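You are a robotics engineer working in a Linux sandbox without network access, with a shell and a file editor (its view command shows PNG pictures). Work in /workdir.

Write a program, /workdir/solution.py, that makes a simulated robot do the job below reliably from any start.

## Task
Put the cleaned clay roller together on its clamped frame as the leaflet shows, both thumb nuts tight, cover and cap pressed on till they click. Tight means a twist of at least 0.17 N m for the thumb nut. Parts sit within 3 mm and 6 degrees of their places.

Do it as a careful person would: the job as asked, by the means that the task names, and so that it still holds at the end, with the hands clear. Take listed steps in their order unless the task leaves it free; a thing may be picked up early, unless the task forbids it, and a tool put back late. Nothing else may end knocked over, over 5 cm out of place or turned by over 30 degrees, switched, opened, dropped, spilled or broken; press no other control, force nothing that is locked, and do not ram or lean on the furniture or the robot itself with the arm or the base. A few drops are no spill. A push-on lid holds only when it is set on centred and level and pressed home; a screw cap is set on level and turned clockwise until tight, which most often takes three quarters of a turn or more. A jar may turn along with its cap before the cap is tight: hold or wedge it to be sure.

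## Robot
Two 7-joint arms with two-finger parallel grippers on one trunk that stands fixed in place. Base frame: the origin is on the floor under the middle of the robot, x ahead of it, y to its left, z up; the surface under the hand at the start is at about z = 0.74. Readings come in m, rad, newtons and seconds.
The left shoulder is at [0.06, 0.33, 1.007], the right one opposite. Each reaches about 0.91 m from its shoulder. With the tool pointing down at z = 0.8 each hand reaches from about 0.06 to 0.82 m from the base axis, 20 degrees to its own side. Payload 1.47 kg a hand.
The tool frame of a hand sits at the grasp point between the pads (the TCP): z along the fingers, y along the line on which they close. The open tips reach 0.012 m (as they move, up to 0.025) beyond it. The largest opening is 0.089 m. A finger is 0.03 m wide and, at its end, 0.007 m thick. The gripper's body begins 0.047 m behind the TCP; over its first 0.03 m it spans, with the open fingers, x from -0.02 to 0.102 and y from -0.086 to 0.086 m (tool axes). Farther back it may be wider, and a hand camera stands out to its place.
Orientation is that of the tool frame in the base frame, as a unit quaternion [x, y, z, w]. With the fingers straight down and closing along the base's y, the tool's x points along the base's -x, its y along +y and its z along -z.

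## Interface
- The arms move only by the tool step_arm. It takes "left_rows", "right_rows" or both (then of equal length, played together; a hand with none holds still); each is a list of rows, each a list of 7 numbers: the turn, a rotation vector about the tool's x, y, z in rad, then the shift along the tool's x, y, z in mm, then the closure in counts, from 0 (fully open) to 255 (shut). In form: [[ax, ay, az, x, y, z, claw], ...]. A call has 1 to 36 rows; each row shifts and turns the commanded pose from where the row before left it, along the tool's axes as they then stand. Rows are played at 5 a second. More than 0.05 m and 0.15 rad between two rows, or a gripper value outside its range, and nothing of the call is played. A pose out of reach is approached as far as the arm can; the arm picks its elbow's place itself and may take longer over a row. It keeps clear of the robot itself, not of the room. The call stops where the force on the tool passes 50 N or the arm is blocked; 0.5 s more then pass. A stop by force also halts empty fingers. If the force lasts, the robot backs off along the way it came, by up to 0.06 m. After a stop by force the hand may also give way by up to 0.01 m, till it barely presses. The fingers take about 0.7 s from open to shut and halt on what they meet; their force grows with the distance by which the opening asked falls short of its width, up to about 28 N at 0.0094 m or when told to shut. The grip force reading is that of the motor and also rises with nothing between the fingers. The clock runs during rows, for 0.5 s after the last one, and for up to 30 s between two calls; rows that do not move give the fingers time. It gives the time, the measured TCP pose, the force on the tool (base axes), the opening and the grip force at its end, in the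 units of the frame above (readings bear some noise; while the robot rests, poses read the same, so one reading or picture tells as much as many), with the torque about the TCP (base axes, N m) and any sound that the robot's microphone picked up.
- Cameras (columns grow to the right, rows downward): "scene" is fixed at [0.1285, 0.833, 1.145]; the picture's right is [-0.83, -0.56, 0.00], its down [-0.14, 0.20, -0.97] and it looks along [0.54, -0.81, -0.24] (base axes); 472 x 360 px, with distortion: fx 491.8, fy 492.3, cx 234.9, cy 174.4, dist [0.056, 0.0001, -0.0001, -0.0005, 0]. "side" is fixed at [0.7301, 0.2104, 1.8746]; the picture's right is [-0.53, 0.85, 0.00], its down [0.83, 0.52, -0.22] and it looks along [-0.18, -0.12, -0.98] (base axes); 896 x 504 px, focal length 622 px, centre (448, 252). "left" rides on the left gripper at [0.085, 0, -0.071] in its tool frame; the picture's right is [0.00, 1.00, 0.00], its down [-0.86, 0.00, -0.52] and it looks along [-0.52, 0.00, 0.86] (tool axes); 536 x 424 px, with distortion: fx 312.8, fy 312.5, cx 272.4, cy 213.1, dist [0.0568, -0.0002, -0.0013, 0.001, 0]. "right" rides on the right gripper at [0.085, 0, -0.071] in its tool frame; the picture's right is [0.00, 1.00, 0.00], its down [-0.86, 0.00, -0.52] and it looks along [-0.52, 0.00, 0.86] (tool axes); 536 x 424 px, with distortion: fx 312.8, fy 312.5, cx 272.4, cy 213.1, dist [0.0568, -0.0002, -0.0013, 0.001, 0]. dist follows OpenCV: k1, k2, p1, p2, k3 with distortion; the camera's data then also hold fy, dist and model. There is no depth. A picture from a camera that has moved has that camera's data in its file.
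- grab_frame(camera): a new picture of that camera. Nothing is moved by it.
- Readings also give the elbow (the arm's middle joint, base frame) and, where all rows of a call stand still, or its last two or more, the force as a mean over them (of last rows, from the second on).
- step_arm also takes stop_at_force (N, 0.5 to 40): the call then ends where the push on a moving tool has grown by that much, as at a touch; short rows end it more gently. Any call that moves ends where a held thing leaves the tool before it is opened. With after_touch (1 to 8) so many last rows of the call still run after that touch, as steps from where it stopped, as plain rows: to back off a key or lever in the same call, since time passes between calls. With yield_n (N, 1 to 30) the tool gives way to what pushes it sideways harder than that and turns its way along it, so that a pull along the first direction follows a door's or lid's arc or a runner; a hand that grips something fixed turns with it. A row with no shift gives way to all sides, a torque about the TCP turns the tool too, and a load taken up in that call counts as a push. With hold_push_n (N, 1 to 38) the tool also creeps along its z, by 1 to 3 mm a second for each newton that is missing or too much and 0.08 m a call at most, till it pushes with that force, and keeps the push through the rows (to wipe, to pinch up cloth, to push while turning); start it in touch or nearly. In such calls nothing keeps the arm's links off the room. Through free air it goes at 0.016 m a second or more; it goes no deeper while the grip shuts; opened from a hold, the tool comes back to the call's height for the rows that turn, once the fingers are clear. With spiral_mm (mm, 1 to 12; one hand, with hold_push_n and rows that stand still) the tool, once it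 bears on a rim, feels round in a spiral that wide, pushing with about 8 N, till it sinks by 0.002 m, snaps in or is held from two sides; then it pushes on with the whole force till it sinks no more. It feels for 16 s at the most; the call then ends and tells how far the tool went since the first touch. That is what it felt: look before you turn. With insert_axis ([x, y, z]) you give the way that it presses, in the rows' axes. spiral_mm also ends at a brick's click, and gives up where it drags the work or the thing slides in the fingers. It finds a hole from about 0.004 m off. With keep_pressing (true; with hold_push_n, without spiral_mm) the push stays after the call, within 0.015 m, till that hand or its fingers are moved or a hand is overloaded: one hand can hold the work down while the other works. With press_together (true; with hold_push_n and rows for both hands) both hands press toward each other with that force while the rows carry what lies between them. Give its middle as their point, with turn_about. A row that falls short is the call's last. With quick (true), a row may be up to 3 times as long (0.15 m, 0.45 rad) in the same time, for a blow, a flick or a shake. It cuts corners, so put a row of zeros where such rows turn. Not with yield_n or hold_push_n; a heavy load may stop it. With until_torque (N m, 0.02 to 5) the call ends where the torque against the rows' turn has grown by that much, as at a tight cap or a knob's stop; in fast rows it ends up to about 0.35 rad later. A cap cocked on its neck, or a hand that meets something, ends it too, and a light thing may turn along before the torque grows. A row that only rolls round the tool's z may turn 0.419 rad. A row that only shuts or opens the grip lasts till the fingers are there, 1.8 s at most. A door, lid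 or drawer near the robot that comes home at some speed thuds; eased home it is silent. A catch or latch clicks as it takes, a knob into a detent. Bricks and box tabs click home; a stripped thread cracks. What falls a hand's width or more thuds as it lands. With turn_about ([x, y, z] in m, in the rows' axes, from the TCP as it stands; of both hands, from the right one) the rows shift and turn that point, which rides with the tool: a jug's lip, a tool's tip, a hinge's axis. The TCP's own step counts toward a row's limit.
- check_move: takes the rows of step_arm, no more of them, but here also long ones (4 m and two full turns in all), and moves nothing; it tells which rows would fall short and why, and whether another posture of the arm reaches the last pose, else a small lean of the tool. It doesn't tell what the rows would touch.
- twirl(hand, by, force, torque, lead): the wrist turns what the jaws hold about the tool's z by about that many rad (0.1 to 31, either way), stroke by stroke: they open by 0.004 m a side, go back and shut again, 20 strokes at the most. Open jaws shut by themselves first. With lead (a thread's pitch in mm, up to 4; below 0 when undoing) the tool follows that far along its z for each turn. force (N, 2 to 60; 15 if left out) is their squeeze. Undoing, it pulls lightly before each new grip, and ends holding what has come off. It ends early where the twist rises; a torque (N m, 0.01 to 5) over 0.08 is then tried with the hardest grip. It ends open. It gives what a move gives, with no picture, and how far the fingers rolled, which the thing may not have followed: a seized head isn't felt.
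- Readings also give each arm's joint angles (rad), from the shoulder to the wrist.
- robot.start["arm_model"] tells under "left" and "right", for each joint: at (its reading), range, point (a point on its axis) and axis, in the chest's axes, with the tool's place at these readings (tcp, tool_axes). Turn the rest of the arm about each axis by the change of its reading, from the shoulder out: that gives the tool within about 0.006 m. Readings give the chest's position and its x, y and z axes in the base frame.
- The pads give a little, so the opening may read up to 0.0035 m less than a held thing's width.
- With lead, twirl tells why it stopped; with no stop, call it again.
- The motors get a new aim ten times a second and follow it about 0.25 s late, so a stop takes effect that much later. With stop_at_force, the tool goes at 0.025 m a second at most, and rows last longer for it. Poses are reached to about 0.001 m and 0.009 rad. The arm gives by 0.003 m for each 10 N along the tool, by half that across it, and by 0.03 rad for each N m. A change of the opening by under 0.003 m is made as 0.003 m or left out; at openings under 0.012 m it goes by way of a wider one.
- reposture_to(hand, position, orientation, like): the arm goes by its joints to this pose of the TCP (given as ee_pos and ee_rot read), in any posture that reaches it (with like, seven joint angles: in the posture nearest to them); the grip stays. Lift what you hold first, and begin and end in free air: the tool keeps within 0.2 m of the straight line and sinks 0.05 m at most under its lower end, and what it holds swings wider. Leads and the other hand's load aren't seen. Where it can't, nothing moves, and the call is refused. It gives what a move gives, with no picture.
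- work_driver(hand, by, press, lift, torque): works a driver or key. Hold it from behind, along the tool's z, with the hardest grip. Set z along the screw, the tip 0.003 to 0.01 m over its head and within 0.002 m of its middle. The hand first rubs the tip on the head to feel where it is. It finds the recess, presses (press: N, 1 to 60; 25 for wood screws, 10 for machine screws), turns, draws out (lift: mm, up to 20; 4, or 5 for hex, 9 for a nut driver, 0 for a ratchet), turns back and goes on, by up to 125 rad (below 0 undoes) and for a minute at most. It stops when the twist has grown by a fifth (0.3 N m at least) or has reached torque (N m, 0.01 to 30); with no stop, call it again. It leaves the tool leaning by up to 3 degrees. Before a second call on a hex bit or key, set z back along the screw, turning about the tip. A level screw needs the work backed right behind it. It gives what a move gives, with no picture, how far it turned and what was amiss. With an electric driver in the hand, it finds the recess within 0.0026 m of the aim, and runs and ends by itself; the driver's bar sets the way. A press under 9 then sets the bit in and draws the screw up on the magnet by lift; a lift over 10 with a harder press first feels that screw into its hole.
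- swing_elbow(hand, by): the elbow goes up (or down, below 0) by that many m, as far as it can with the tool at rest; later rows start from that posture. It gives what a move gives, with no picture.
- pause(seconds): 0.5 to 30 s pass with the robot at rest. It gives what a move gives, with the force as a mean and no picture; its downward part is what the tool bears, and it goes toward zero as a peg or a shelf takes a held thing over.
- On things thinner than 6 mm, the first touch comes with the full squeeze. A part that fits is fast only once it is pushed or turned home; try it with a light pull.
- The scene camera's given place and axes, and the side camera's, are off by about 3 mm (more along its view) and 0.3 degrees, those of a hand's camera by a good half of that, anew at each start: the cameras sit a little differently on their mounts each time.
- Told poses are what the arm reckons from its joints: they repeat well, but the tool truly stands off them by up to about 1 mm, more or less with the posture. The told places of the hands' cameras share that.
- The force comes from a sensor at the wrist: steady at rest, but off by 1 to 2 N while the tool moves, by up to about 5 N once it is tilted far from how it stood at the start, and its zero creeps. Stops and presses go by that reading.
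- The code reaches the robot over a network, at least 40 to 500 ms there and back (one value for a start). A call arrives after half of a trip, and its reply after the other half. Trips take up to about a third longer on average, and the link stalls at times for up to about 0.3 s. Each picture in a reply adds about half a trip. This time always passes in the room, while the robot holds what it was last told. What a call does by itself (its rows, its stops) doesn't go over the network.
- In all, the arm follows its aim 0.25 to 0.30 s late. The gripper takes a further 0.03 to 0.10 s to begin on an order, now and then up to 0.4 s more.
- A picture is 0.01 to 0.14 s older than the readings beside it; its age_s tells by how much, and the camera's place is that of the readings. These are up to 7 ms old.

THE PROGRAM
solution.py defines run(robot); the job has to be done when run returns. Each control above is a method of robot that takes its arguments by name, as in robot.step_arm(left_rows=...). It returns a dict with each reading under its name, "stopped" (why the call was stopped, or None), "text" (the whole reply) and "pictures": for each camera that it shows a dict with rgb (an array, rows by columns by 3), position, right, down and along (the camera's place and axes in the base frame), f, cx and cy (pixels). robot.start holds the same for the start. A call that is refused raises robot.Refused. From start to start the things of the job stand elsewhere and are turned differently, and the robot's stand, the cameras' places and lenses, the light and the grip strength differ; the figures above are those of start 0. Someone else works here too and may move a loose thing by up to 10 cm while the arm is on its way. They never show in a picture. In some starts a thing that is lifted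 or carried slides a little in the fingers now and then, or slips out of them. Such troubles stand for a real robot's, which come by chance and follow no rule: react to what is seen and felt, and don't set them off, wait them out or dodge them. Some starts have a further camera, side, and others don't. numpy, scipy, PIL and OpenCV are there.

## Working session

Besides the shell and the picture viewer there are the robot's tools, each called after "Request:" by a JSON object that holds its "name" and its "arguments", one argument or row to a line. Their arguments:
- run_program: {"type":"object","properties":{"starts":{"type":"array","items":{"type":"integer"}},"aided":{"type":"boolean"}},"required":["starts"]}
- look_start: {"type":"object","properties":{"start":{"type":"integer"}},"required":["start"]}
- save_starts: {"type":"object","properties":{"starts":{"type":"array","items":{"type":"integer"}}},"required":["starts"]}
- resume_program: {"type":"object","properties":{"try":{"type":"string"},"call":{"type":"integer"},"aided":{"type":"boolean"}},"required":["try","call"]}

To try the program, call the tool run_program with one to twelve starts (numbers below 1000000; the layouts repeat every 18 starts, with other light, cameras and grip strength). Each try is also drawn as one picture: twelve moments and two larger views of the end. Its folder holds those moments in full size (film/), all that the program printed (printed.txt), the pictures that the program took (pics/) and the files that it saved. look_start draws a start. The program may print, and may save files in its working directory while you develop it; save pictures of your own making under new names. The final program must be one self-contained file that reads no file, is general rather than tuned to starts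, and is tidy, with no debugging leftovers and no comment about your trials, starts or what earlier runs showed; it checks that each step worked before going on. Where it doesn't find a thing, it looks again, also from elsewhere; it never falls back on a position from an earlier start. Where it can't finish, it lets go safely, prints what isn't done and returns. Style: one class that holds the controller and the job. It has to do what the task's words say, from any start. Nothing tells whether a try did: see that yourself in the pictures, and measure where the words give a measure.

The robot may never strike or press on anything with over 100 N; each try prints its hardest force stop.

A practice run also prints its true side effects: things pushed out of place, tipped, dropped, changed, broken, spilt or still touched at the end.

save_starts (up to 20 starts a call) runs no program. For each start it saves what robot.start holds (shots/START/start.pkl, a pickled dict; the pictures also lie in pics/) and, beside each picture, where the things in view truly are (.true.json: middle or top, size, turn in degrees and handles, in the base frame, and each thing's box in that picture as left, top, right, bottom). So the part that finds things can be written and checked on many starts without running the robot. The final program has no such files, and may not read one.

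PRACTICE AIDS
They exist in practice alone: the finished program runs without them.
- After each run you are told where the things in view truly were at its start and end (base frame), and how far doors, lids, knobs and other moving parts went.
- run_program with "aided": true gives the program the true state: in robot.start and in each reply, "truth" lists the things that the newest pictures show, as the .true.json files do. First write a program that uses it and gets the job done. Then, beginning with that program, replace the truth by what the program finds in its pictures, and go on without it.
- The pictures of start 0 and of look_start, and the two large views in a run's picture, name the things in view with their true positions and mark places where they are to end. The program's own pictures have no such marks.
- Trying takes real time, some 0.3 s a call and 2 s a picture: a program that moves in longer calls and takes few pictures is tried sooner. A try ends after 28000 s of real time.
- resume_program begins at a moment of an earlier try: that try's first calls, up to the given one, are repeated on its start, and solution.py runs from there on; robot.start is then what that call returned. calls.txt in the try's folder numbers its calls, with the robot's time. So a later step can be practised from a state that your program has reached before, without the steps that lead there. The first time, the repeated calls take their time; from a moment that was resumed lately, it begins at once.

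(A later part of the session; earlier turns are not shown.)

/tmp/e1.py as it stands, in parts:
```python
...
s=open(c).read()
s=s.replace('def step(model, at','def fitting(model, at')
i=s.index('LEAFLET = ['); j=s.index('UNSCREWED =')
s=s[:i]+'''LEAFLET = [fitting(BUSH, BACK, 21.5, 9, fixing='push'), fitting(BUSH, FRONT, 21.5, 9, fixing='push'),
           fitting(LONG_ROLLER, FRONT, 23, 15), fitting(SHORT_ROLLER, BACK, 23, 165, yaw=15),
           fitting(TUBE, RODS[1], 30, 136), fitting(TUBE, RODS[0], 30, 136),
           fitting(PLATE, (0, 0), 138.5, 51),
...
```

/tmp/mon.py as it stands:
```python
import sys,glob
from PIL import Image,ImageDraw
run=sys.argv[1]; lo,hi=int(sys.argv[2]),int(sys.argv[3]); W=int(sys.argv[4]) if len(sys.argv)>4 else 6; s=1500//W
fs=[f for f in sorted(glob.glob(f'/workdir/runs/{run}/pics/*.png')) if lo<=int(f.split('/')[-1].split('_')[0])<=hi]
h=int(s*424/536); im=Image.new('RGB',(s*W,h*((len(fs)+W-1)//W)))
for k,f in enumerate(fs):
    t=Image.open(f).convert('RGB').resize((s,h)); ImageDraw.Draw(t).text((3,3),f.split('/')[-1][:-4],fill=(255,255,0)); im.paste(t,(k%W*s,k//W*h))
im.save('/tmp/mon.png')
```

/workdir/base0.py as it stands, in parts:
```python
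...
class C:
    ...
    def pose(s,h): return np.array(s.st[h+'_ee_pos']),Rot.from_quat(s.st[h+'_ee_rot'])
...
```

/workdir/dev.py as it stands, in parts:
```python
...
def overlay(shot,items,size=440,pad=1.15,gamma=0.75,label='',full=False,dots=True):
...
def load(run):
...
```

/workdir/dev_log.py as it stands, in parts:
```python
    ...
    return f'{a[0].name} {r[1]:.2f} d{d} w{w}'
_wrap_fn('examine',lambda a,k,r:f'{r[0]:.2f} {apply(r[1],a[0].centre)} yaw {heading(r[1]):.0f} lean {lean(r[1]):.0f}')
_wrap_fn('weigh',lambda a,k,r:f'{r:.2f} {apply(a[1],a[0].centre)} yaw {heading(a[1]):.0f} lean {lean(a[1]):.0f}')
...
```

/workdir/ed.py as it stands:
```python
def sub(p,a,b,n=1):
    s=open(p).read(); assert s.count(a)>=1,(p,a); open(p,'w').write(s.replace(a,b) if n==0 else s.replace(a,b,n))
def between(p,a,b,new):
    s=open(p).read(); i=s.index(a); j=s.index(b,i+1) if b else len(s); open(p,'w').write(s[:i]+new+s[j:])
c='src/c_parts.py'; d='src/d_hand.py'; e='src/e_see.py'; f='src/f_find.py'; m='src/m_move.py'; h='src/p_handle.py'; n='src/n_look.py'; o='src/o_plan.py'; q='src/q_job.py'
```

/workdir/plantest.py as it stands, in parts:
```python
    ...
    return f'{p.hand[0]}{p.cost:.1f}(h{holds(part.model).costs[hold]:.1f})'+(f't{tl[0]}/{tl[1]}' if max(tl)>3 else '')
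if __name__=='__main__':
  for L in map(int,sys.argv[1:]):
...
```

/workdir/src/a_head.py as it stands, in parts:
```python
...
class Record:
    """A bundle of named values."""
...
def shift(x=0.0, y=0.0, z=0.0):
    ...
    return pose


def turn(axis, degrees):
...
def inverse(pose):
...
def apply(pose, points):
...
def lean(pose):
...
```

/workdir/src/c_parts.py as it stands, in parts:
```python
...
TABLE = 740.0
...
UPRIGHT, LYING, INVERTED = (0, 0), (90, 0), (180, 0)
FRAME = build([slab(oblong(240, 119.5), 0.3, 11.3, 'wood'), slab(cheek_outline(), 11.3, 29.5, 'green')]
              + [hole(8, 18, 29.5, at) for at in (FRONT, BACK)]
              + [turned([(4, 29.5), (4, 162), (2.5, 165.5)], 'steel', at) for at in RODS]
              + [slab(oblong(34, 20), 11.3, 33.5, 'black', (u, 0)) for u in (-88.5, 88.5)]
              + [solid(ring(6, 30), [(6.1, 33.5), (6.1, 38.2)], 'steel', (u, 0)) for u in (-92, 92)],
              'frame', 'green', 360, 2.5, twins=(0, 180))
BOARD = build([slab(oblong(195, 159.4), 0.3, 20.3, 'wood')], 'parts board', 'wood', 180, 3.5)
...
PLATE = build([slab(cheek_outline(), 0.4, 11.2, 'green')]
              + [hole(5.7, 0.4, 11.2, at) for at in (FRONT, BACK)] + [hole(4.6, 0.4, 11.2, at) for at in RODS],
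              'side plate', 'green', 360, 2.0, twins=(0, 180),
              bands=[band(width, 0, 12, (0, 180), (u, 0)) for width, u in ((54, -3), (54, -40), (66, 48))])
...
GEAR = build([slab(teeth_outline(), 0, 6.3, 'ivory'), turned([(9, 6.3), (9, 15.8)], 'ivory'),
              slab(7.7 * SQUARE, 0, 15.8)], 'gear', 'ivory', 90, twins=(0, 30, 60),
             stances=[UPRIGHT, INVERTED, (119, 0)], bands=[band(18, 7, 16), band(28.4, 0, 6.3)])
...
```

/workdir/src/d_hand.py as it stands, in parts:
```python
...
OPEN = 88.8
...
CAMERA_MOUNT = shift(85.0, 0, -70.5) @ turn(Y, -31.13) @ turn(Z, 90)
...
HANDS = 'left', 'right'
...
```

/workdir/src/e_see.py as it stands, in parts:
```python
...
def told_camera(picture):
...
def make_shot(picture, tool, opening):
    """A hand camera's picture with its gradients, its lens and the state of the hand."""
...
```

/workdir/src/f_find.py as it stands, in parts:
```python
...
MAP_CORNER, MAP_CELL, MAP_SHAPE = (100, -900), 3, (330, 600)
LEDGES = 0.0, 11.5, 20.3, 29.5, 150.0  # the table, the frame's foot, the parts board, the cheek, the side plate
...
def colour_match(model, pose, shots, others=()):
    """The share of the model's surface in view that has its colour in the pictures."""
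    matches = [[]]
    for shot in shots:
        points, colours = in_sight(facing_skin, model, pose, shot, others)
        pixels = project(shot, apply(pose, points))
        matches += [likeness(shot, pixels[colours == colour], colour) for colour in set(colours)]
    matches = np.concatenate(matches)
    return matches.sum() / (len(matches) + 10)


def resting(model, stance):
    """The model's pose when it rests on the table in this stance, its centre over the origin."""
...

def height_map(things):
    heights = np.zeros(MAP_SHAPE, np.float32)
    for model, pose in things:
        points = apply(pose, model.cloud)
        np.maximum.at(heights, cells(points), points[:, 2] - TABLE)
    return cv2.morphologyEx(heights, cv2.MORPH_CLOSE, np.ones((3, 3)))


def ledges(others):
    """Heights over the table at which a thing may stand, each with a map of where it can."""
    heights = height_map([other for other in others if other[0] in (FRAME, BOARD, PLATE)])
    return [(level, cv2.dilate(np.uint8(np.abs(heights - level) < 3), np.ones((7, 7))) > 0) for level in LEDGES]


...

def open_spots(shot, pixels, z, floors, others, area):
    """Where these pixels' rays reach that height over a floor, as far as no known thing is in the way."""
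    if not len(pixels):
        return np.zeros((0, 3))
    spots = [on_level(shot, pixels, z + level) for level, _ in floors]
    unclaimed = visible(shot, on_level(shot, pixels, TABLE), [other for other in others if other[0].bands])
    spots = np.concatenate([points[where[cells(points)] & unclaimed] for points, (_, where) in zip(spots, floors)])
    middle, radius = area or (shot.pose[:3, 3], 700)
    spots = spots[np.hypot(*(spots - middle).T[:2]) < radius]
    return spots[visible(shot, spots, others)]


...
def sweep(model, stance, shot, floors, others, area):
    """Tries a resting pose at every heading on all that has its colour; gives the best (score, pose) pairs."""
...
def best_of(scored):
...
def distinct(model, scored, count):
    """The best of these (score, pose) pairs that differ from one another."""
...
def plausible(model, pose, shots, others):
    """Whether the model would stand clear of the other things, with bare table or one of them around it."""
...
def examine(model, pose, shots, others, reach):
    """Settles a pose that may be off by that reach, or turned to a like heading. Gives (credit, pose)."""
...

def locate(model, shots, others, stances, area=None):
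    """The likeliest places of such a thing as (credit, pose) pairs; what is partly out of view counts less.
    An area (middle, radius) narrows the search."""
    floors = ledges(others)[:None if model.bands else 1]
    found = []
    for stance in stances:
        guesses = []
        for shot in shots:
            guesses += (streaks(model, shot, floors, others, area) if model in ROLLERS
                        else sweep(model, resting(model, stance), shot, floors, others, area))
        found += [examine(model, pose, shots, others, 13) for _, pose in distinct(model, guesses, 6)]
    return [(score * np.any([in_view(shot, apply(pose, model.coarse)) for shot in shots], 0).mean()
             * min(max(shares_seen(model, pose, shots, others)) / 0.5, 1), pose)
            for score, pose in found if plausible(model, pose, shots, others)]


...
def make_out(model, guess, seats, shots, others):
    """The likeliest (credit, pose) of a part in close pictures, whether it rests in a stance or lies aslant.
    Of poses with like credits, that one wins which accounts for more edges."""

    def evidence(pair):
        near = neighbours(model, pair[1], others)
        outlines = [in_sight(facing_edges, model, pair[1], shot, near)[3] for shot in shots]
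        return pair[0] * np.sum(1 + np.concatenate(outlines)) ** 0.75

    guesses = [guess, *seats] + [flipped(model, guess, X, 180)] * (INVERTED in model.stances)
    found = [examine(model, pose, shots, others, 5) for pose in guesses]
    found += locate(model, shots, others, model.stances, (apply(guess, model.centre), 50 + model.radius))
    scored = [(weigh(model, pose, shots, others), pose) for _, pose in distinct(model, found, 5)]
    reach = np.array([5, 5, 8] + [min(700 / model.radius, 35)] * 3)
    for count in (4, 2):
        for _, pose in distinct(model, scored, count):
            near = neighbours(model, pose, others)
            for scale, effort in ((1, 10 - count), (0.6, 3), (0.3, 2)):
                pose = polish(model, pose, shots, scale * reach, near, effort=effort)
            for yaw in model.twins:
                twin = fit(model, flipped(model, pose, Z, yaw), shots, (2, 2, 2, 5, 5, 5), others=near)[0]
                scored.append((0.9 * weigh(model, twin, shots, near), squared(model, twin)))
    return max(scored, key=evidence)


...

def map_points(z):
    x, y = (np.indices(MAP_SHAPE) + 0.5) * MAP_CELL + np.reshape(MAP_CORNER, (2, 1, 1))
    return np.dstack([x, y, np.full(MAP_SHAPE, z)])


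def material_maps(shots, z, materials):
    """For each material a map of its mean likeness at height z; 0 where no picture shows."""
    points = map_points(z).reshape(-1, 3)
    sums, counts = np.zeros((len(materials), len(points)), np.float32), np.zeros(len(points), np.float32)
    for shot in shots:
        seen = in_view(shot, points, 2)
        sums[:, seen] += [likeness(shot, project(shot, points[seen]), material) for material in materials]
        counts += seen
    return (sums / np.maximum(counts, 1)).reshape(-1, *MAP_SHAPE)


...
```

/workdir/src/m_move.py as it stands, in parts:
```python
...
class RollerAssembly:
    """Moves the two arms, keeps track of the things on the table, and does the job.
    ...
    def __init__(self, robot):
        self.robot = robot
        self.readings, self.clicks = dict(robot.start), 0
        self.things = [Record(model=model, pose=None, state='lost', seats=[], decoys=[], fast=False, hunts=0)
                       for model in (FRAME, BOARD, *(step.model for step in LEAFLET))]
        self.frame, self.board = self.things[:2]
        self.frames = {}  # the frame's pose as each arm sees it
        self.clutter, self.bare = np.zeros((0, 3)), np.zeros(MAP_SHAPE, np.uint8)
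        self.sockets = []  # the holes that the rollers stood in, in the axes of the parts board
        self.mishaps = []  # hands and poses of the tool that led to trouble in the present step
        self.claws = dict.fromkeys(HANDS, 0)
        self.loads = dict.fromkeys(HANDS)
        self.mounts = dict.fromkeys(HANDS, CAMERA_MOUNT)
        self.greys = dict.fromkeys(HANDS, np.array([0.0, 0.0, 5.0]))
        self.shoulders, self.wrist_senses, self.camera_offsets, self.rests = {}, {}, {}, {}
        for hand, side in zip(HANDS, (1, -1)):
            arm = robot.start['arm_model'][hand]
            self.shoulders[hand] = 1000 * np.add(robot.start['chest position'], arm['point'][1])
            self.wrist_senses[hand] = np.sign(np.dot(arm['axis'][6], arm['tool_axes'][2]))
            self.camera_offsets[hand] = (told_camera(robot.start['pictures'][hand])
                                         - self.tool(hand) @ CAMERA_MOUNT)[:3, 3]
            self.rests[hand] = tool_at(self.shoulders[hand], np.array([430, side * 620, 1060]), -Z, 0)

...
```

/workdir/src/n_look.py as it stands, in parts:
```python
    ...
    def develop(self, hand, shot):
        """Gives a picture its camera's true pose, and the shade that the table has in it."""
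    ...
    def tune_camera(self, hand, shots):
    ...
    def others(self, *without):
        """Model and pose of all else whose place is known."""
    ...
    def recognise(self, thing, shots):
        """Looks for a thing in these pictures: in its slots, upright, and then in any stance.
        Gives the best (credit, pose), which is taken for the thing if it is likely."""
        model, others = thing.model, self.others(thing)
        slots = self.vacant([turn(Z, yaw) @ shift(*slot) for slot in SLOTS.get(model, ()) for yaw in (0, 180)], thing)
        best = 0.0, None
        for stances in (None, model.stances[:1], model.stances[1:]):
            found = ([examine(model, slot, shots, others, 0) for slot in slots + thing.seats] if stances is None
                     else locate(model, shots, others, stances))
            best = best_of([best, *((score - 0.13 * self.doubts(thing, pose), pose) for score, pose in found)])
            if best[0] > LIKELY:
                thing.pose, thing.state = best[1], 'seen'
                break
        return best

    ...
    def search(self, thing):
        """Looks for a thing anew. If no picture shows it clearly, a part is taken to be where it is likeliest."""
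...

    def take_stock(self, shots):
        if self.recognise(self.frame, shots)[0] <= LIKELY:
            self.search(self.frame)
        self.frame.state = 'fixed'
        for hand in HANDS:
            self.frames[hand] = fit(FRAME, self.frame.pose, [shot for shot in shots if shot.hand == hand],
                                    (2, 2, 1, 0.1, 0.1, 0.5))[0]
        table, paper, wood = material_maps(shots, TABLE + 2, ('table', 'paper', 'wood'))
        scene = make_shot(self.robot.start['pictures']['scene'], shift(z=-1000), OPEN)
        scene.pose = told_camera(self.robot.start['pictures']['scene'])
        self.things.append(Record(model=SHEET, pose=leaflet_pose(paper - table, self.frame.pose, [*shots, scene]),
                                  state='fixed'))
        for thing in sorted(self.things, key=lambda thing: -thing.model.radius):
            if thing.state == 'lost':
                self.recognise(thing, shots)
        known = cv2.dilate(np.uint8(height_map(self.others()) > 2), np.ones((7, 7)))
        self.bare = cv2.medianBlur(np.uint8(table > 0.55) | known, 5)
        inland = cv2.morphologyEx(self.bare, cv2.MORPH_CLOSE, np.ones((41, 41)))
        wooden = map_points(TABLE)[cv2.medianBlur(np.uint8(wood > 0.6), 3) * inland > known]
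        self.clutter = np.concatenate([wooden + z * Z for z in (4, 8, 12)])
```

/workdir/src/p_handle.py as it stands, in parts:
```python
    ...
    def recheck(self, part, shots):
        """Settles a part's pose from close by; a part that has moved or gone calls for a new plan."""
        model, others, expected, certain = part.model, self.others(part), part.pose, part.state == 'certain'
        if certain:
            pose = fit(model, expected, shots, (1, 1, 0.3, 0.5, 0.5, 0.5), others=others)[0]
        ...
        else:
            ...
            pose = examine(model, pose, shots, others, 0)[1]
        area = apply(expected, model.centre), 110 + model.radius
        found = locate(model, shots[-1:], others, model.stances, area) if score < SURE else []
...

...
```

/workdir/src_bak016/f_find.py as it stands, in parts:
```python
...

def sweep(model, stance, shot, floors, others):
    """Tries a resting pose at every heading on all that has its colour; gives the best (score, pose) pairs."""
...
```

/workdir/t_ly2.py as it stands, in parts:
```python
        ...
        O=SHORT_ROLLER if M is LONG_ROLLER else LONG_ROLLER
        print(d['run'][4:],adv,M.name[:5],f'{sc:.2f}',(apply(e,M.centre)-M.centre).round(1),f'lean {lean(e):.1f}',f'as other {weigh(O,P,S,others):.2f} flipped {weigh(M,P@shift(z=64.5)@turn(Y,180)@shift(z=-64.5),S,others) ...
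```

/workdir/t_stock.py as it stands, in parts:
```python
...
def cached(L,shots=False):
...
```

View /tmp/mon.png

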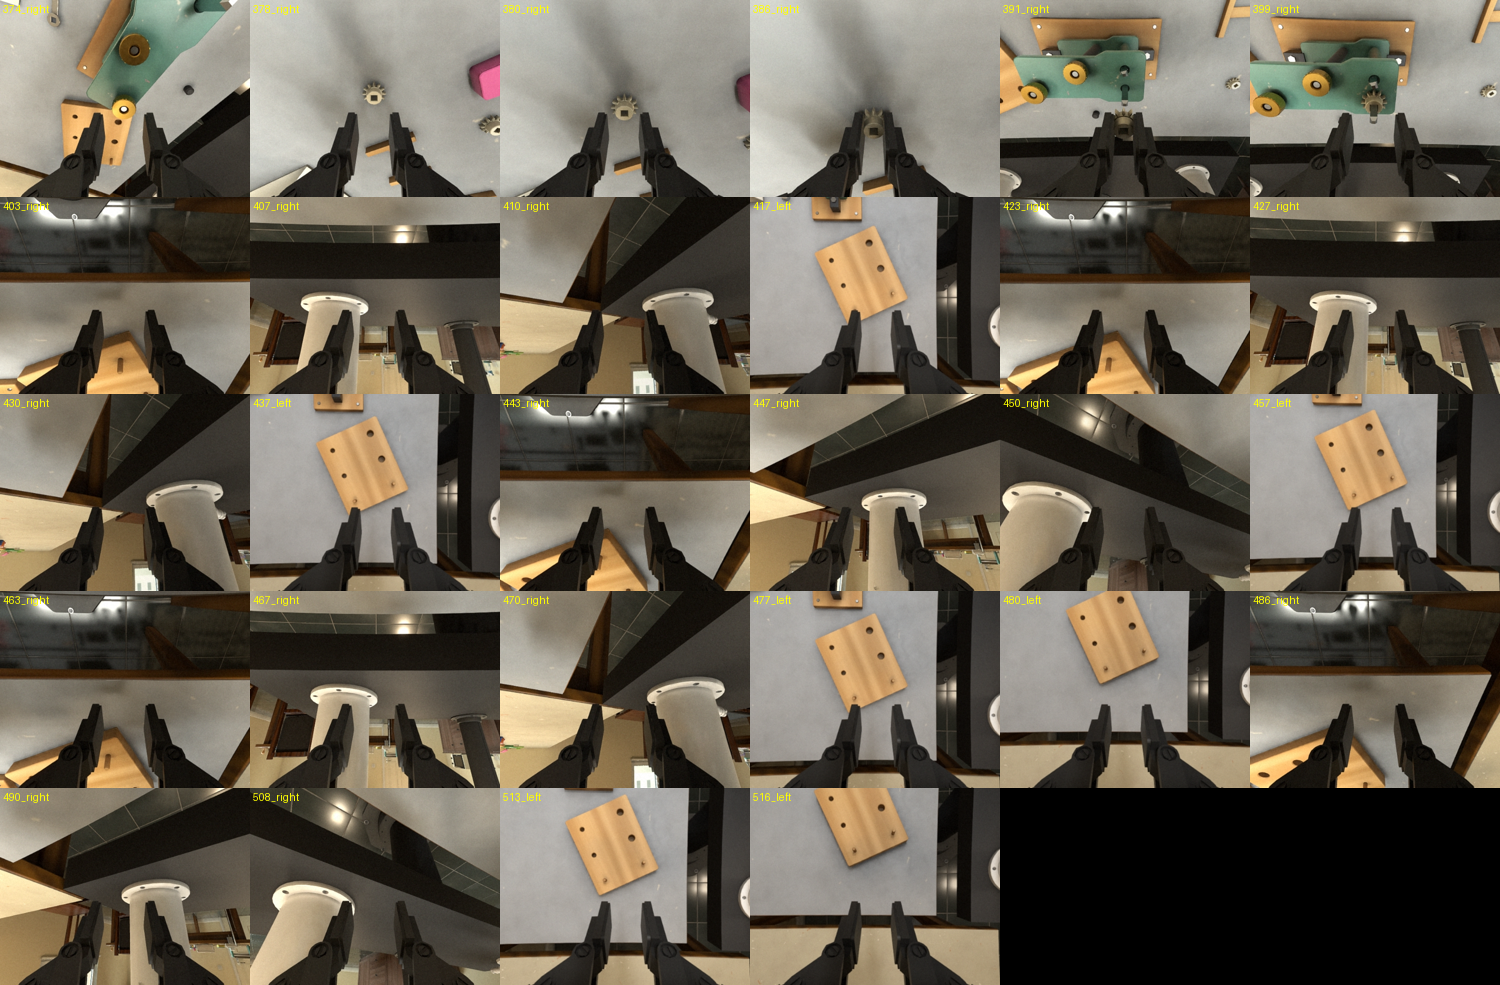

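```bash
cd /workdir && cat > t_pics.py <<'E'
from dev import *
import json,sys,time
def picture(f):
    p=json.load(open(f[:-4]+'.json')); p['rgb']=np.array(Image.open(f).convert('RGB')); return p
def replay(run):
    n=int(run.split('start')[1]); start=pickle.load(open(f'/workdir/shots/{n%18}/start.pkl','rb'))
    job=RollerAssembly(Record(start=start)); job.camera_offsets=dict.fromkeys(HANDS,np.zeros(3))
    files=[f for f in sorted(glob.glob(f'/workdir/runs/{run}/pics/*.png'),key=lambda f:int(f.split('/')[-1].split('_')[0])) if '/000_' not in f]
    start['pictures']['scene']=picture(f'/workdir/runs/{run}/pics/000_scene.png')
    def shot(k,opening=OPEN):
        f=files[k] if k<0 or k<10 else [f for f in files if int(f.split('/')[-1].split('_')[0])==k][0]
        p=picture(f); s=job.develop(f.split('_')[-1][:-4],make_shot(p,told_camera(p)@inverse(CAMERA_MOUNT),opening)); s.raw=p['rgb']; return s
    S=[shot(k) for k in range(10)]
    for h in HANDS: job.tune_camera(h,[s for s in S if s.hand==h])
    return job,S,shot
if __name__=='__main__':
    job,S,shot=replay(sys.argv[1]); rec=job.recognise
    def spy(t,shots):
        r=rec(t,shots); print(t.model.name,f'{r[0]:.2f}',None if r[1] is None else (apply(r[1],t.model.centre).round(),round(lean(r[1])))); return r
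    job.recognise=spy; job.take_stock(S); print(job.greys)
    for m in (GEAR,):
        for sc,p in sorted(locate(m,S,[o for o in job.others() if o[0] is not m],m.stances[:1]),key=lambda x:-x[0]): print(f'{sc:.2f}',apply(p,m.centre).round())
E
export OMP_NUM_THREADS=1 PYTHONPATH=.:$PYTHONPATH; python3 t_pics.py 023_start403; python3 /tmp/mon.py 023_start403 18 89 6
```

```text
frame 0.57 (array([496., -55., 823.]), 0)
parts board 0.59 (array([437., 204., 750.]), 0)
long roller 0.51 (array([509., 167., 829.]), 0)
side plate 0.58 (array([ 516., -227.,  746.]), 0)
short roller 0.57 (array([481., 228., 818.]), 0)
spacer tube 0.72 (array([362., 247., 815.]), 0)
spacer tube 0.69 (array([453., 289., 815.]), 0)
crank 0.51 (array([628., -16., 761.]), 0)
cover 0.68 (array([ 402., -431.,  750.]), 0)
gear 0.46 (array([ 542., -469.,  748.]), 0)
gear 0.21 (array([221., 168., 748.]), 0)
thumb nut 0.60 (array([ 470., -312.,  748.]), 0)
thumb nut 0.54 (array([380.,  26., 748.]), 0)
bush 0.52 (array([282., 129., 749.]), 0)
bush 0.32 (array([559., 101., 748.]), 0)
cap 0.69 (array([336., -26., 748.]), 0)
{'left': array([0.01063501, 0.0165426 , 5.15287306]), 'right': array([0.0106663 , 0.05154024, 5.27025054])}
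0.46 [ 542. -469.  748.]
0.21 [221. 168. 748.]
0.18 [223. 361. 748.]
0.15 [220. 410. 748.]
0.13 [237. 158. 748.]
0.12 [225. 156. 748.]
```

View /tmp/mon.png

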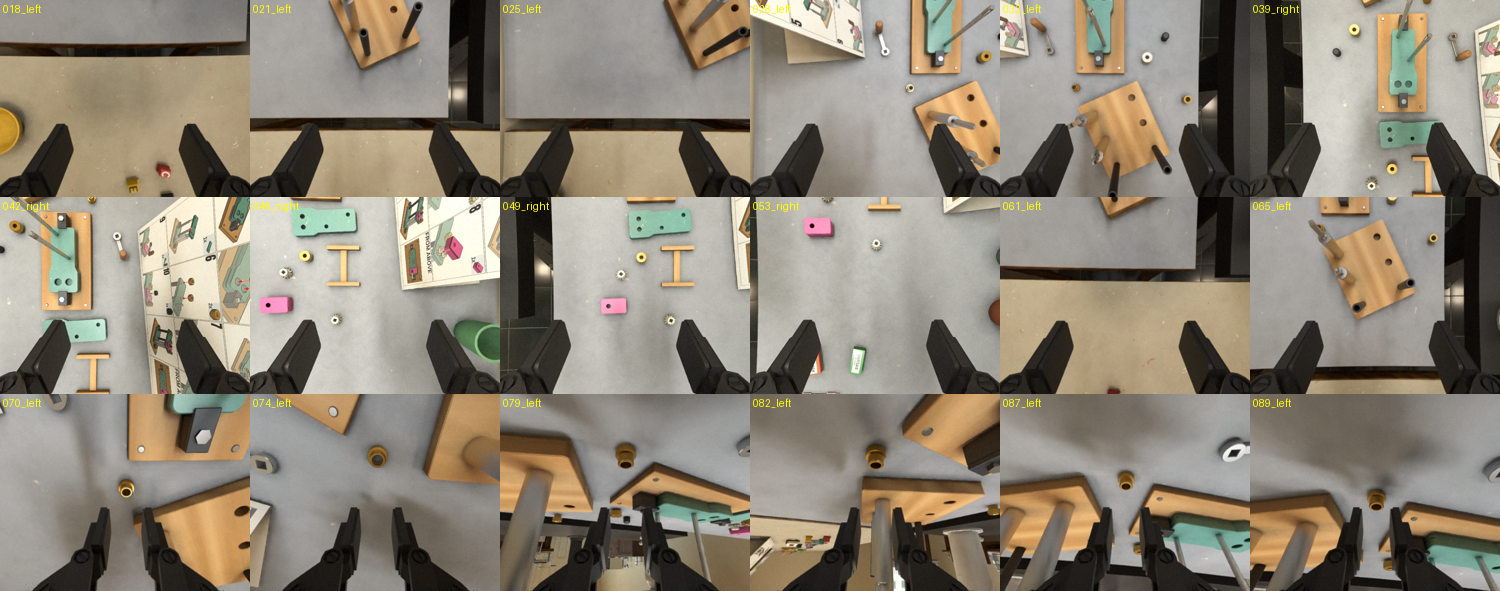

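```bash
cd /workdir && cat > /tmp/d1.py <<'E'
from t_pics import *
job,S,shot=replay('023_start403'); job.take_stock(S)
m=GEAR; others=[o for o in job.others() if o[0] is not m]; floors=ledges(others)
G=[]
for k,s in enumerate(S):
    g=sweep(m,resting(m,UPRIGHT),s,floors,others,None); G+=g
    print(k,[(round(sc,2),*apply(p,m.centre)[:2].round().astype(int).tolist()) for sc,p in g])
for sc,p in distinct(m,G,12):
    e=examine(m,p,S,others,13); print(round(sc,2),apply(p,m.centre).round(),round(e[0],2),apply(e[1],m.centre).round(),plausible(m,e[1],S,others))
p=shift(419,-354,740)@turn(Z,-41); e=examine(m,p,S,others,5); print(e[0],apply(e[1],m.centre),plausible(m,e[1],S,others),colour_match(m,e[1],S))
ims=[overlay(s,[(m,e[1])],size=300,pad=2,dots=False) for s in S[5:9]]
cv2.imwrite('/tmp/mon.png',np.hstack(ims)[...,::-1])
E
export OMP_NUM_THREADS=1 PYTHONPATH=.:$PYTHONPATH; python3 /tmp/d1.py
```

```text
0 [(np.float64(0.56), 830, 601), (np.float64(0.55), 816, 609), (np.float64(0.55), 824, 605), (np.float64(0.54), 809, 613)]
1 [(np.float64(0.59), 237, 370), (np.float64(0.58), 233, 407), (np.float64(0.57), 225, 406), (np.float64(0.57), 224, 369)]
2 [(np.float64(0.57), 922, 474), (np.float64(0.53), 450, 484), (np.float64(0.53), 915, 470), (np.float64(0.5), 392, 573)]
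3 [(np.float64(0.52), 725, 15), (np.float64(0.52), 687, 10), (np.float64(0.5), 737, 15), (np.float64(0.49), 681, 4)]
4 [(np.float64(0.6), 235, 155), (np.float64(0.58), 231, 147), (np.float64(0.58), 223, 159), (np.float64(0.57), 686, 17)]
5 [(np.float64(0.55), 422, -349), (np.float64(0.51), 683, 17), (np.float64(0.5), 688, 26), (np.float64(0.48), 681, 2)]
6 [(np.float64(0.5), 711, -273), (np.float64(0.49), 700, -159), (np.float64(0.49), 679, 3), (np.float64(0.49), 704, -277)]
7 [(np.float64(0.52), 424, -353), (np.float64(0.52), 542, -465), (np.float64(0.52), 702, -226), (np.float64(0.5), 755, -384)]
8 [(np.float64(0.61), 541, -468), (np.float64(0.58), 223, -360), (np.float64(0.58), 421, -352), (np.float64(0.58), 223, -323)]
9 [(np.float64(0.59), 542, -470), (np.float64(0.54), 741, -377), (np.float64(0.53), 754, -370), (np.float64(0.51), 752, -377)]
0.61 [ 541. -468.  748.] 0.46 [ 542. -469.  748.] True
0.6 [235. 155. 748.] 0.21 [221. 168. 748.] True
0.59 [237. 370. 748.] 0.18 [223. 361. 748.] True
0.58 [231. 147. 748.] 0.12 [225. 156. 748.] True
0.58 [223. 159. 748.] 0.13 [237. 158. 748.] True
0.58 [233. 407. 748.] 0.15 [220. 410. 748.] True
0.58 [ 223. -360.  748.] 0.17 [ 220. -358.  748.] True
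0.58 [ 421. -352.  748.] 0.47 [ 420. -352.  748.] True
0.58 [ 223. -323.  748.] 0.21 [ 235. -337.  748.] True
0.57 [225. 406. 748.] 0.15 [221. 412. 748.] True
0.57 [922. 474. 748.] 0.15 [910. 460. 748.] False
0.57 [686.  17. 748.] 0.11 [693.  11. 748.] True
0.47177721533046374 [ 420.43741283 -352.44714996  747.88778013] True 0.7510631895187821
```

View /tmp/mon.png

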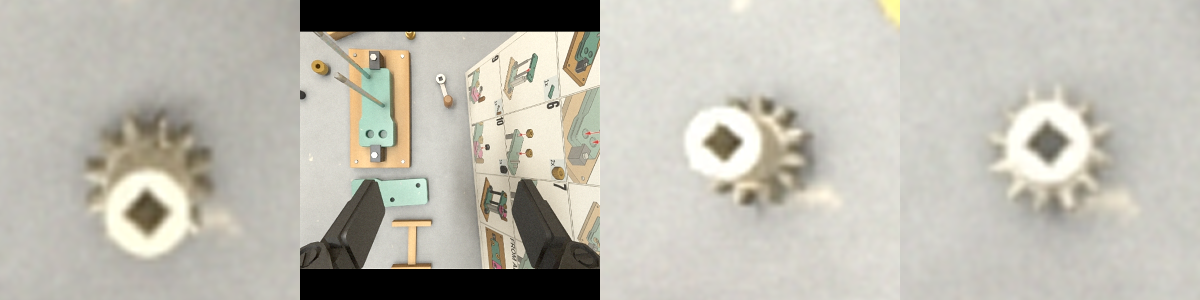

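```bash
cd /workdir && cat > /tmp/d1.py <<'E'
from t_pics import *
job,S,shot=replay('023_start403'); job.take_stock(S)
m=GEAR; others=[o for o in job.others()]; ims=[]
for ks in ([61],[61,65],[417],[437],[457],[477,480]):
    sh=[shot(k,OPEN if k<100 else 30) for k in ks]
    for st in (m.stances[:1],m.stances[1:]):
        sc,p=best_of(locate(m,sh,others if ks[0]<100 else [o for o in others if not o[0].bands],st))
        if p is None: continue
        print(ks,round(sc,2),apply(p,m.centre).round(),round(lean(p)),round(colour_match(m,p,sh),2)); ims.append(overlay(sh[-1],[(m,p)],size=250,pad=1.6,label=f'{sc:.2f}'))
ims+=[ims[0]*0]*(-len(ims)%6)
cv2.imwrite('/tmp/mon.png',np.vstack([np.hstack(ims[k:k+6]) for k in range(0,len(ims),6)])[...,::-1])
E
export OMP_NUM_THREADS=1 PYTHONPATH=.:$PYTHONPATH; python3 /tmp/d1.py
```

```text
[61] 0.19 [234. 473. 748.] 0 0.69
[61] 0.18 [243. 470. 748.] 180 0.66
[61, 65] 0.21 [230. 255. 748.] 0 0.74
[61, 65] 0.45 [216. 258. 752.] 120 0.78
[417] 0.24 [215. 269. 748.] 0 0.73
[417] 0.46 [213. 268. 752.] 118 0.71
[437] 0.26 [215. 280. 748.] 0 0.74
[437] 0.44 [213. 284. 752.] 118 0.72
[457] 0.26 [214. 268. 748.] 0 0.75
[457] 0.45 [213. 269. 752.] 118 0.73
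[477, 480] 0.17 [222. 303. 748.] 0 0.64
[477, 480] 0.37 [214. 306. 752.] 119 0.64
```

View /tmp/mon.png

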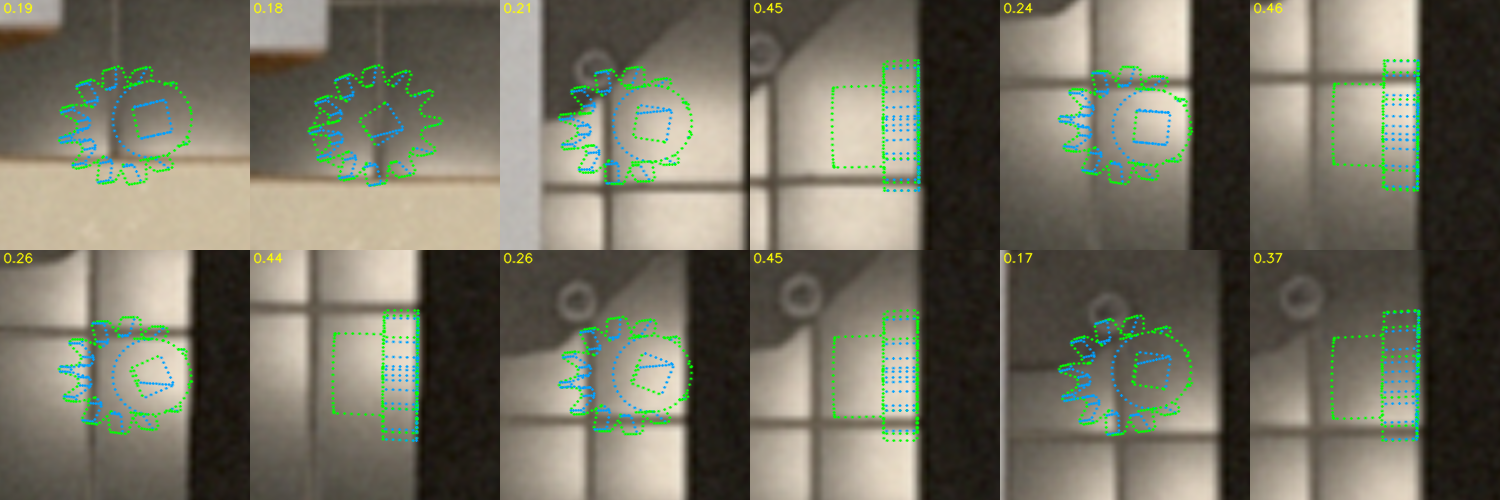

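```bash
cd /workdir && cat surveys.py | head -20; cat > t_tab.py <<'E'
from t_stock import *
from t_pics import replay
def top(table):
    _,labels,stats,_=cv2.connectedComponentsWithStats(cv2.morphologyEx(np.uint8(table>0.55),cv2.MORPH_OPEN,np.ones((7,7))))
    big=labels==1+np.argmax(stats[1:,cv2.CC_STAT_AREA])
    return cv2.fillConvexPoly(np.zeros(MAP_SHAPE,np.uint8),cv2.convexHull(cv2.findNonZero(np.uint8(big))),1)
ims=[]
for L in list(range(18))+[f'023_start40{k}' for k in range(9)]:
    job,S=(cached(L,True) if isinstance(L,int) else replay(L))[:2]
    table=material_maps(S,TABLE+2,('table',))[0]; h=top(table)
    im=np.dstack([np.uint8(255*table)]*3); im[(h-cv2.erode(h,np.ones((5,5))))>0]=(0,0,255); ims.append(cv2.resize(im,(300,165),interpolation=cv2.INTER_AREA))
ims+=[ims[0]*0]*(-len(ims)%5)
cv2.imwrite('/tmp/mon.png',np.vstack([np.hstack(ims[k:k+5]) for k in range(0,len(ims),5)]))
E
export OMP_NUM_THREADS=1 PYTHONPATH=.:$PYTHONPATH; python3 t_tab.py
```

```text
import dev; globals().update({k:v for k,v in vars(dev).items() if k[:2]!="__"})
from truth_all import truth
import json
SURV={0:'008_start0',1:'010_start19',2:'010_start20',3:'010_start21',4:'010_start22',5:'010_start23',6:'011_start42',7:'008_start7',8:'010_start26',9:'009_start9',10:'010_start28',11:'010_start29',12:'011_start30',13:'011_start31',14:'011_start32',15:'011_start33',16:'011_start34',17:'011_start35'}
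NAMES={'roller bush':BUSH,'long roller':LONG_ROLLER,'short roller':SHORT_ROLLER,'spacer tube':TUBE,'roller side plate':PLATE,'thumb nut':NUT,'roller gear':GEAR,'gear cover':COVER,'roller hand crank':CRANK,'shaft cap':CAP,'roller parts board':BOARD}
def true_pose(t):
    m=NAMES[t['name']]; T=shift(*np.array(t['centre'])*1000)@turn(Z,t['yaw'])
    if t['tilt']==180: return T@turn(X,180)@shift(*-m.centre)
    if m is BOARD or not t['tilt']: T[2,3]=t['foot_top_z'][0]*1000; return T@shift(-m.centre[0],0,0)
    return T@shift(*-m.centre)
def survey(L):
    run=SURV[L]; f=f'{_here}/runs/{run}/mounts.pkl' if False else f'/workdir/runs/{run}/mounts.pkl'
    if not os.path.exists(f):
        S=loadshots(run)[:8]; pickle.dump({h:calibrate([s for s in S if s.hand==h]) for h in HANDS},open(f,'wb'))
    S=loadshots(run)[:8]; seen=[]
    for t in [t for s in S for t in s.truth]+truth(L):
        if not any(o['name']==t['name'] and np.allclose(o['centre'],t['centre'],atol=.003) for o in seen): seen.append(t)
    return S,seen
if __name__=='__main__':
    import sys
```

View /tmp/mon.png

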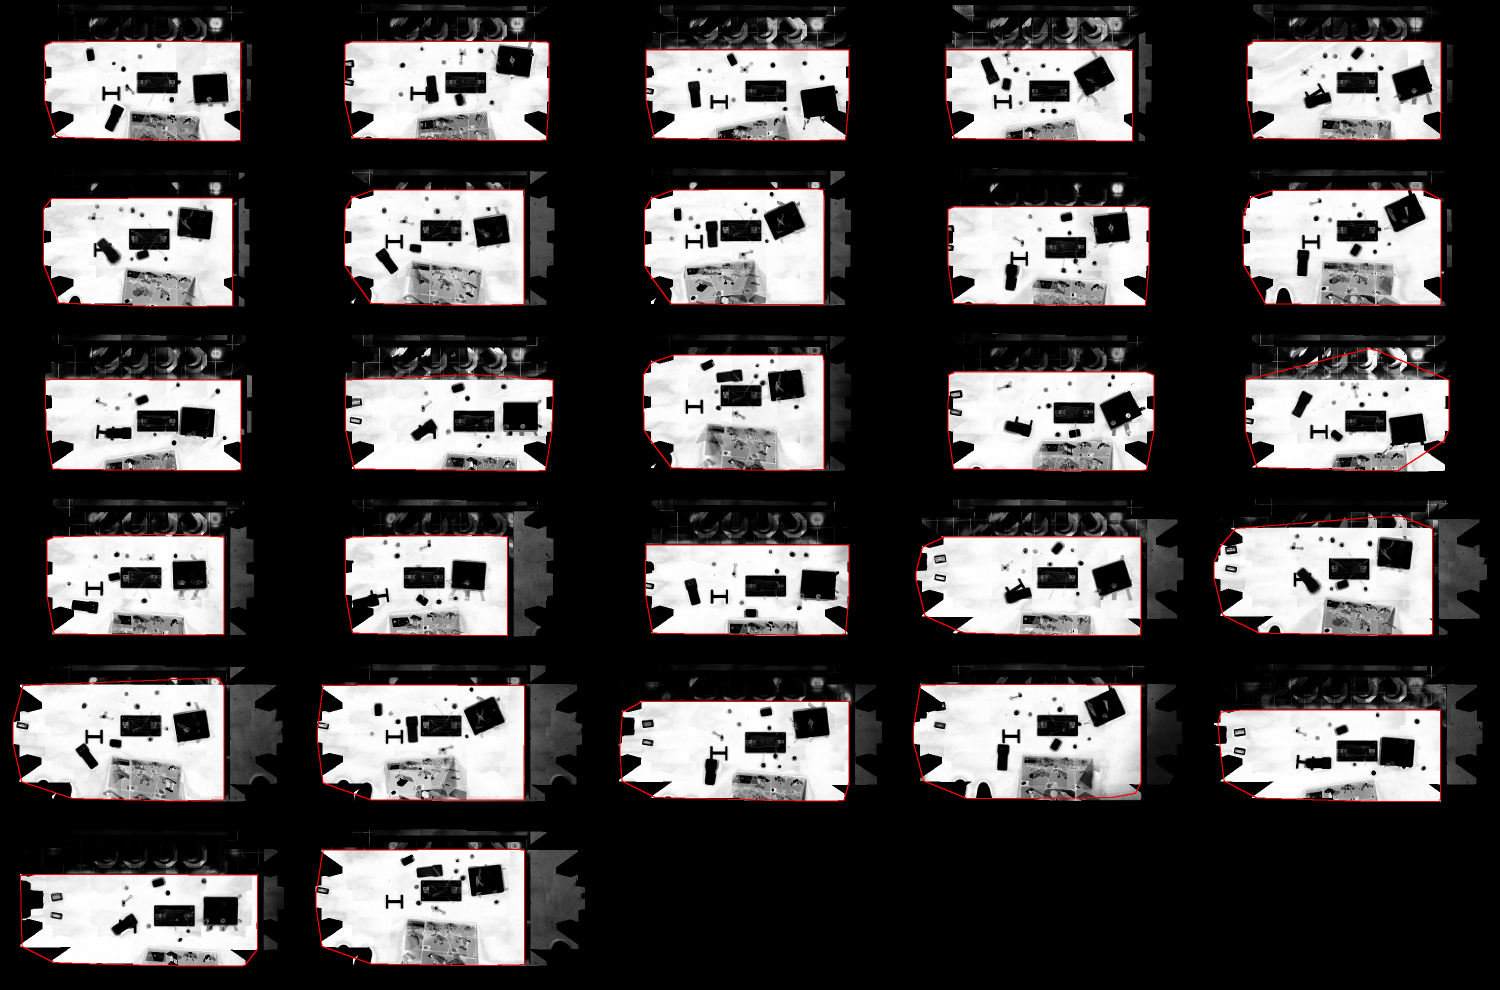

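```bash
cd /workdir && cat > /tmp/e2.py <<'E'
from ed import *
sub(f,'''def ledges(others):
    """Heights over the table at which a thing may stand, each with a map of where it can."""
    heights = height_map([other for other in others if other[0] in (FRAME, BOARD, PLATE)])
    return [(level, cv2.dilate(np.uint8(np.abs(heights - level) < 3), np.ones((7, 7))) > 0) for level in LEDGES]
''','''def around(model, pose, reach):
    """A map of where the model would be if it had strayed from that pose by no more than the reach."""
    return np.hypot(*(map_points(0) - apply(pose, model.centre)).T[:2]).T < reach + model.radius


def table_top(likenesses):
    """A map of the rectangle that holds all the wide patches which look like the table."""
    wide = cv2.morphologyEx(np.uint8(likenesses > 0.55), cv2.MORPH_OPEN, np.ones((25, 25)))
    return cv2.rectangle(np.zeros(MAP_SHAPE, np.uint8), cv2.boundingRect(wide), 1, cv2.FILLED) > 0


def ledges(others, area):
    """Heights over the table at which a thing may stand, each with a map of where in that area it can."""
    heights = height_map([other for other in others if other[0] in (FRAME, BOARD, PLATE)])
    return [(level, area & (cv2.dilate(np.uint8(np.abs(heights - level) < 3), np.ones((7, 7))) > 0))
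            for level in LEDGES]
''')
s=open(f).read()
s=s.replace('floors, others, area)','floors, others)')
i=s.index('def map_points'); j=s.index('def material_maps'); mp=s[i:j]; s=s[:i]+s[j:]
s=s.replace('def height_map(',mp+'def height_map(')
open(f,'w').write(s)
sub(f,'''    middle, radius = area or (shot.pose[:3, 3], 700)
    spots = spots[np.hypot(*(spots - middle).T[:2]) < radius]
''','''    spots = spots[np.hypot(*(spots - shot.pose[:3, 3]).T[:2]) < 700]
''')
sub(f,'''def locate(model, shots, others, stances, area=None):
    """The likeliest places of such a thing as (credit, pose) pairs; what is partly out of view counts less.
    An area (middle, radius) narrows the search."""
    floors = ledges(others)[:None if model.bands else 1]''','''def locate(model, shots, others, stances, area):
    """The likeliest places of such a thing in an area of the map, as (credit, pose) pairs.
    What is partly out of view counts less."""
    floors = ledges(others, area)[:None if model.bands else 1]''')
sub(f,"for _, pose in distinct(model, guesses, 6)]","for _, pose in distinct(model, guesses, 4 + len(shots))]")
sub(f,"(apply(guess, model.centre), 50 + model.radius))","around(model, guess, 50))")
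sub(h,"area = apply(expected, model.centre), 110 + model.radius","area = self.table & around(model, expected, 110)")
sub(n,"locate(model, shots, others, stances))","locate(model, shots, others, stances, self.table))")
sub(m,"        self.clutter, self.bare = np.zeros((0, 3)), np.zeros(MAP_SHAPE, np.uint8)\n","""        self.table, self.bare = np.ones(MAP_SHAPE, bool), np.zeros(MAP_SHAPE, bool)  # maps
        self.clutter = np.zeros((0, 3))  # points on things that have no model
""")
sub(n,"""    def take_stock(self, shots):
""","""    def take_stock(self, shots):
        table, paper, wood = material_maps(shots, TABLE + 2, ('table', 'paper', 'wood'))
        self.table = table_top(table)
""")
sub(n,"""        table, paper, wood = material_maps(shots, TABLE + 2, ('table', 'paper', 'wood'))
        scene =""","""        scene =""")
between(n,"        self.bare = cv2.medianBlur","        self.clutter = np.conc","""        self.bare = self.table & (cv2.medianBlur(np.uint8(table > 0.55) | known, 5) > 0)
        inland = cv2.morphologyEx(np.uint8(self.bare), cv2.MORPH_CLOSE, np.ones((41, 41)))
        wooden = map_points(TABLE)[cv2.medianBlur(np.uint8(wood > 0.6), 3) * inland > known]
""")
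E
export OMP_NUM_THREADS=1 PYTHONPATH=.:$PYTHONPATH; python3 /tmp/e2.py; grep -n "around" src/*.py | cut -c1-150; python3 - <<'E'
s=open('t_tab.py').read()
s=s.replace("h=top(table)","h=np.uint8(table_top(table))"); open('t_tab.py','w').write(s)
E
python3 t_tab.py
```

```text
src/b_solid.py:97:    around = np.concatenate([np.eye(3), -np.eye(3)])
src/b_solid.py:98:    bare = ~inside(solids, grid[:, None] + spacing * around)
src/b_solid.py:99:    skin, normals = grid[bare.any(1)], unit(bare[bare.any(1)] @ around)
src/f_find.py:100:def around(model, pose, reach):
src/f_find.py:261:    """Whether the model would stand clear of the other things, with bare table or one of them around it."""
src/f_find.py:273:    around = [likeness(shot, project(shot, rim[visible(shot, rim, [(model, pose), *others])]), 'ground')
src/f_find.py:275:    return model in (FRAME, PLATE) or np.mean(np.concatenate([np.ones(8), *around]) > 0.3) > 0.6
src/f_find.py:370:    found += locate(model, shots, others, model.stances, around(model, guess, 50))
src/n_look.py:99:    def look_around(self, thing):
src/n_look.py:121:        score, pose = make_out(model, part.pose, part.seats, self.look_around(part), self.others(part))
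src/n_look.py:138:                    yield self.look_around(self.frame)
src/p_handle.py:13:        area = self.table & around(model, expected, 110)
```

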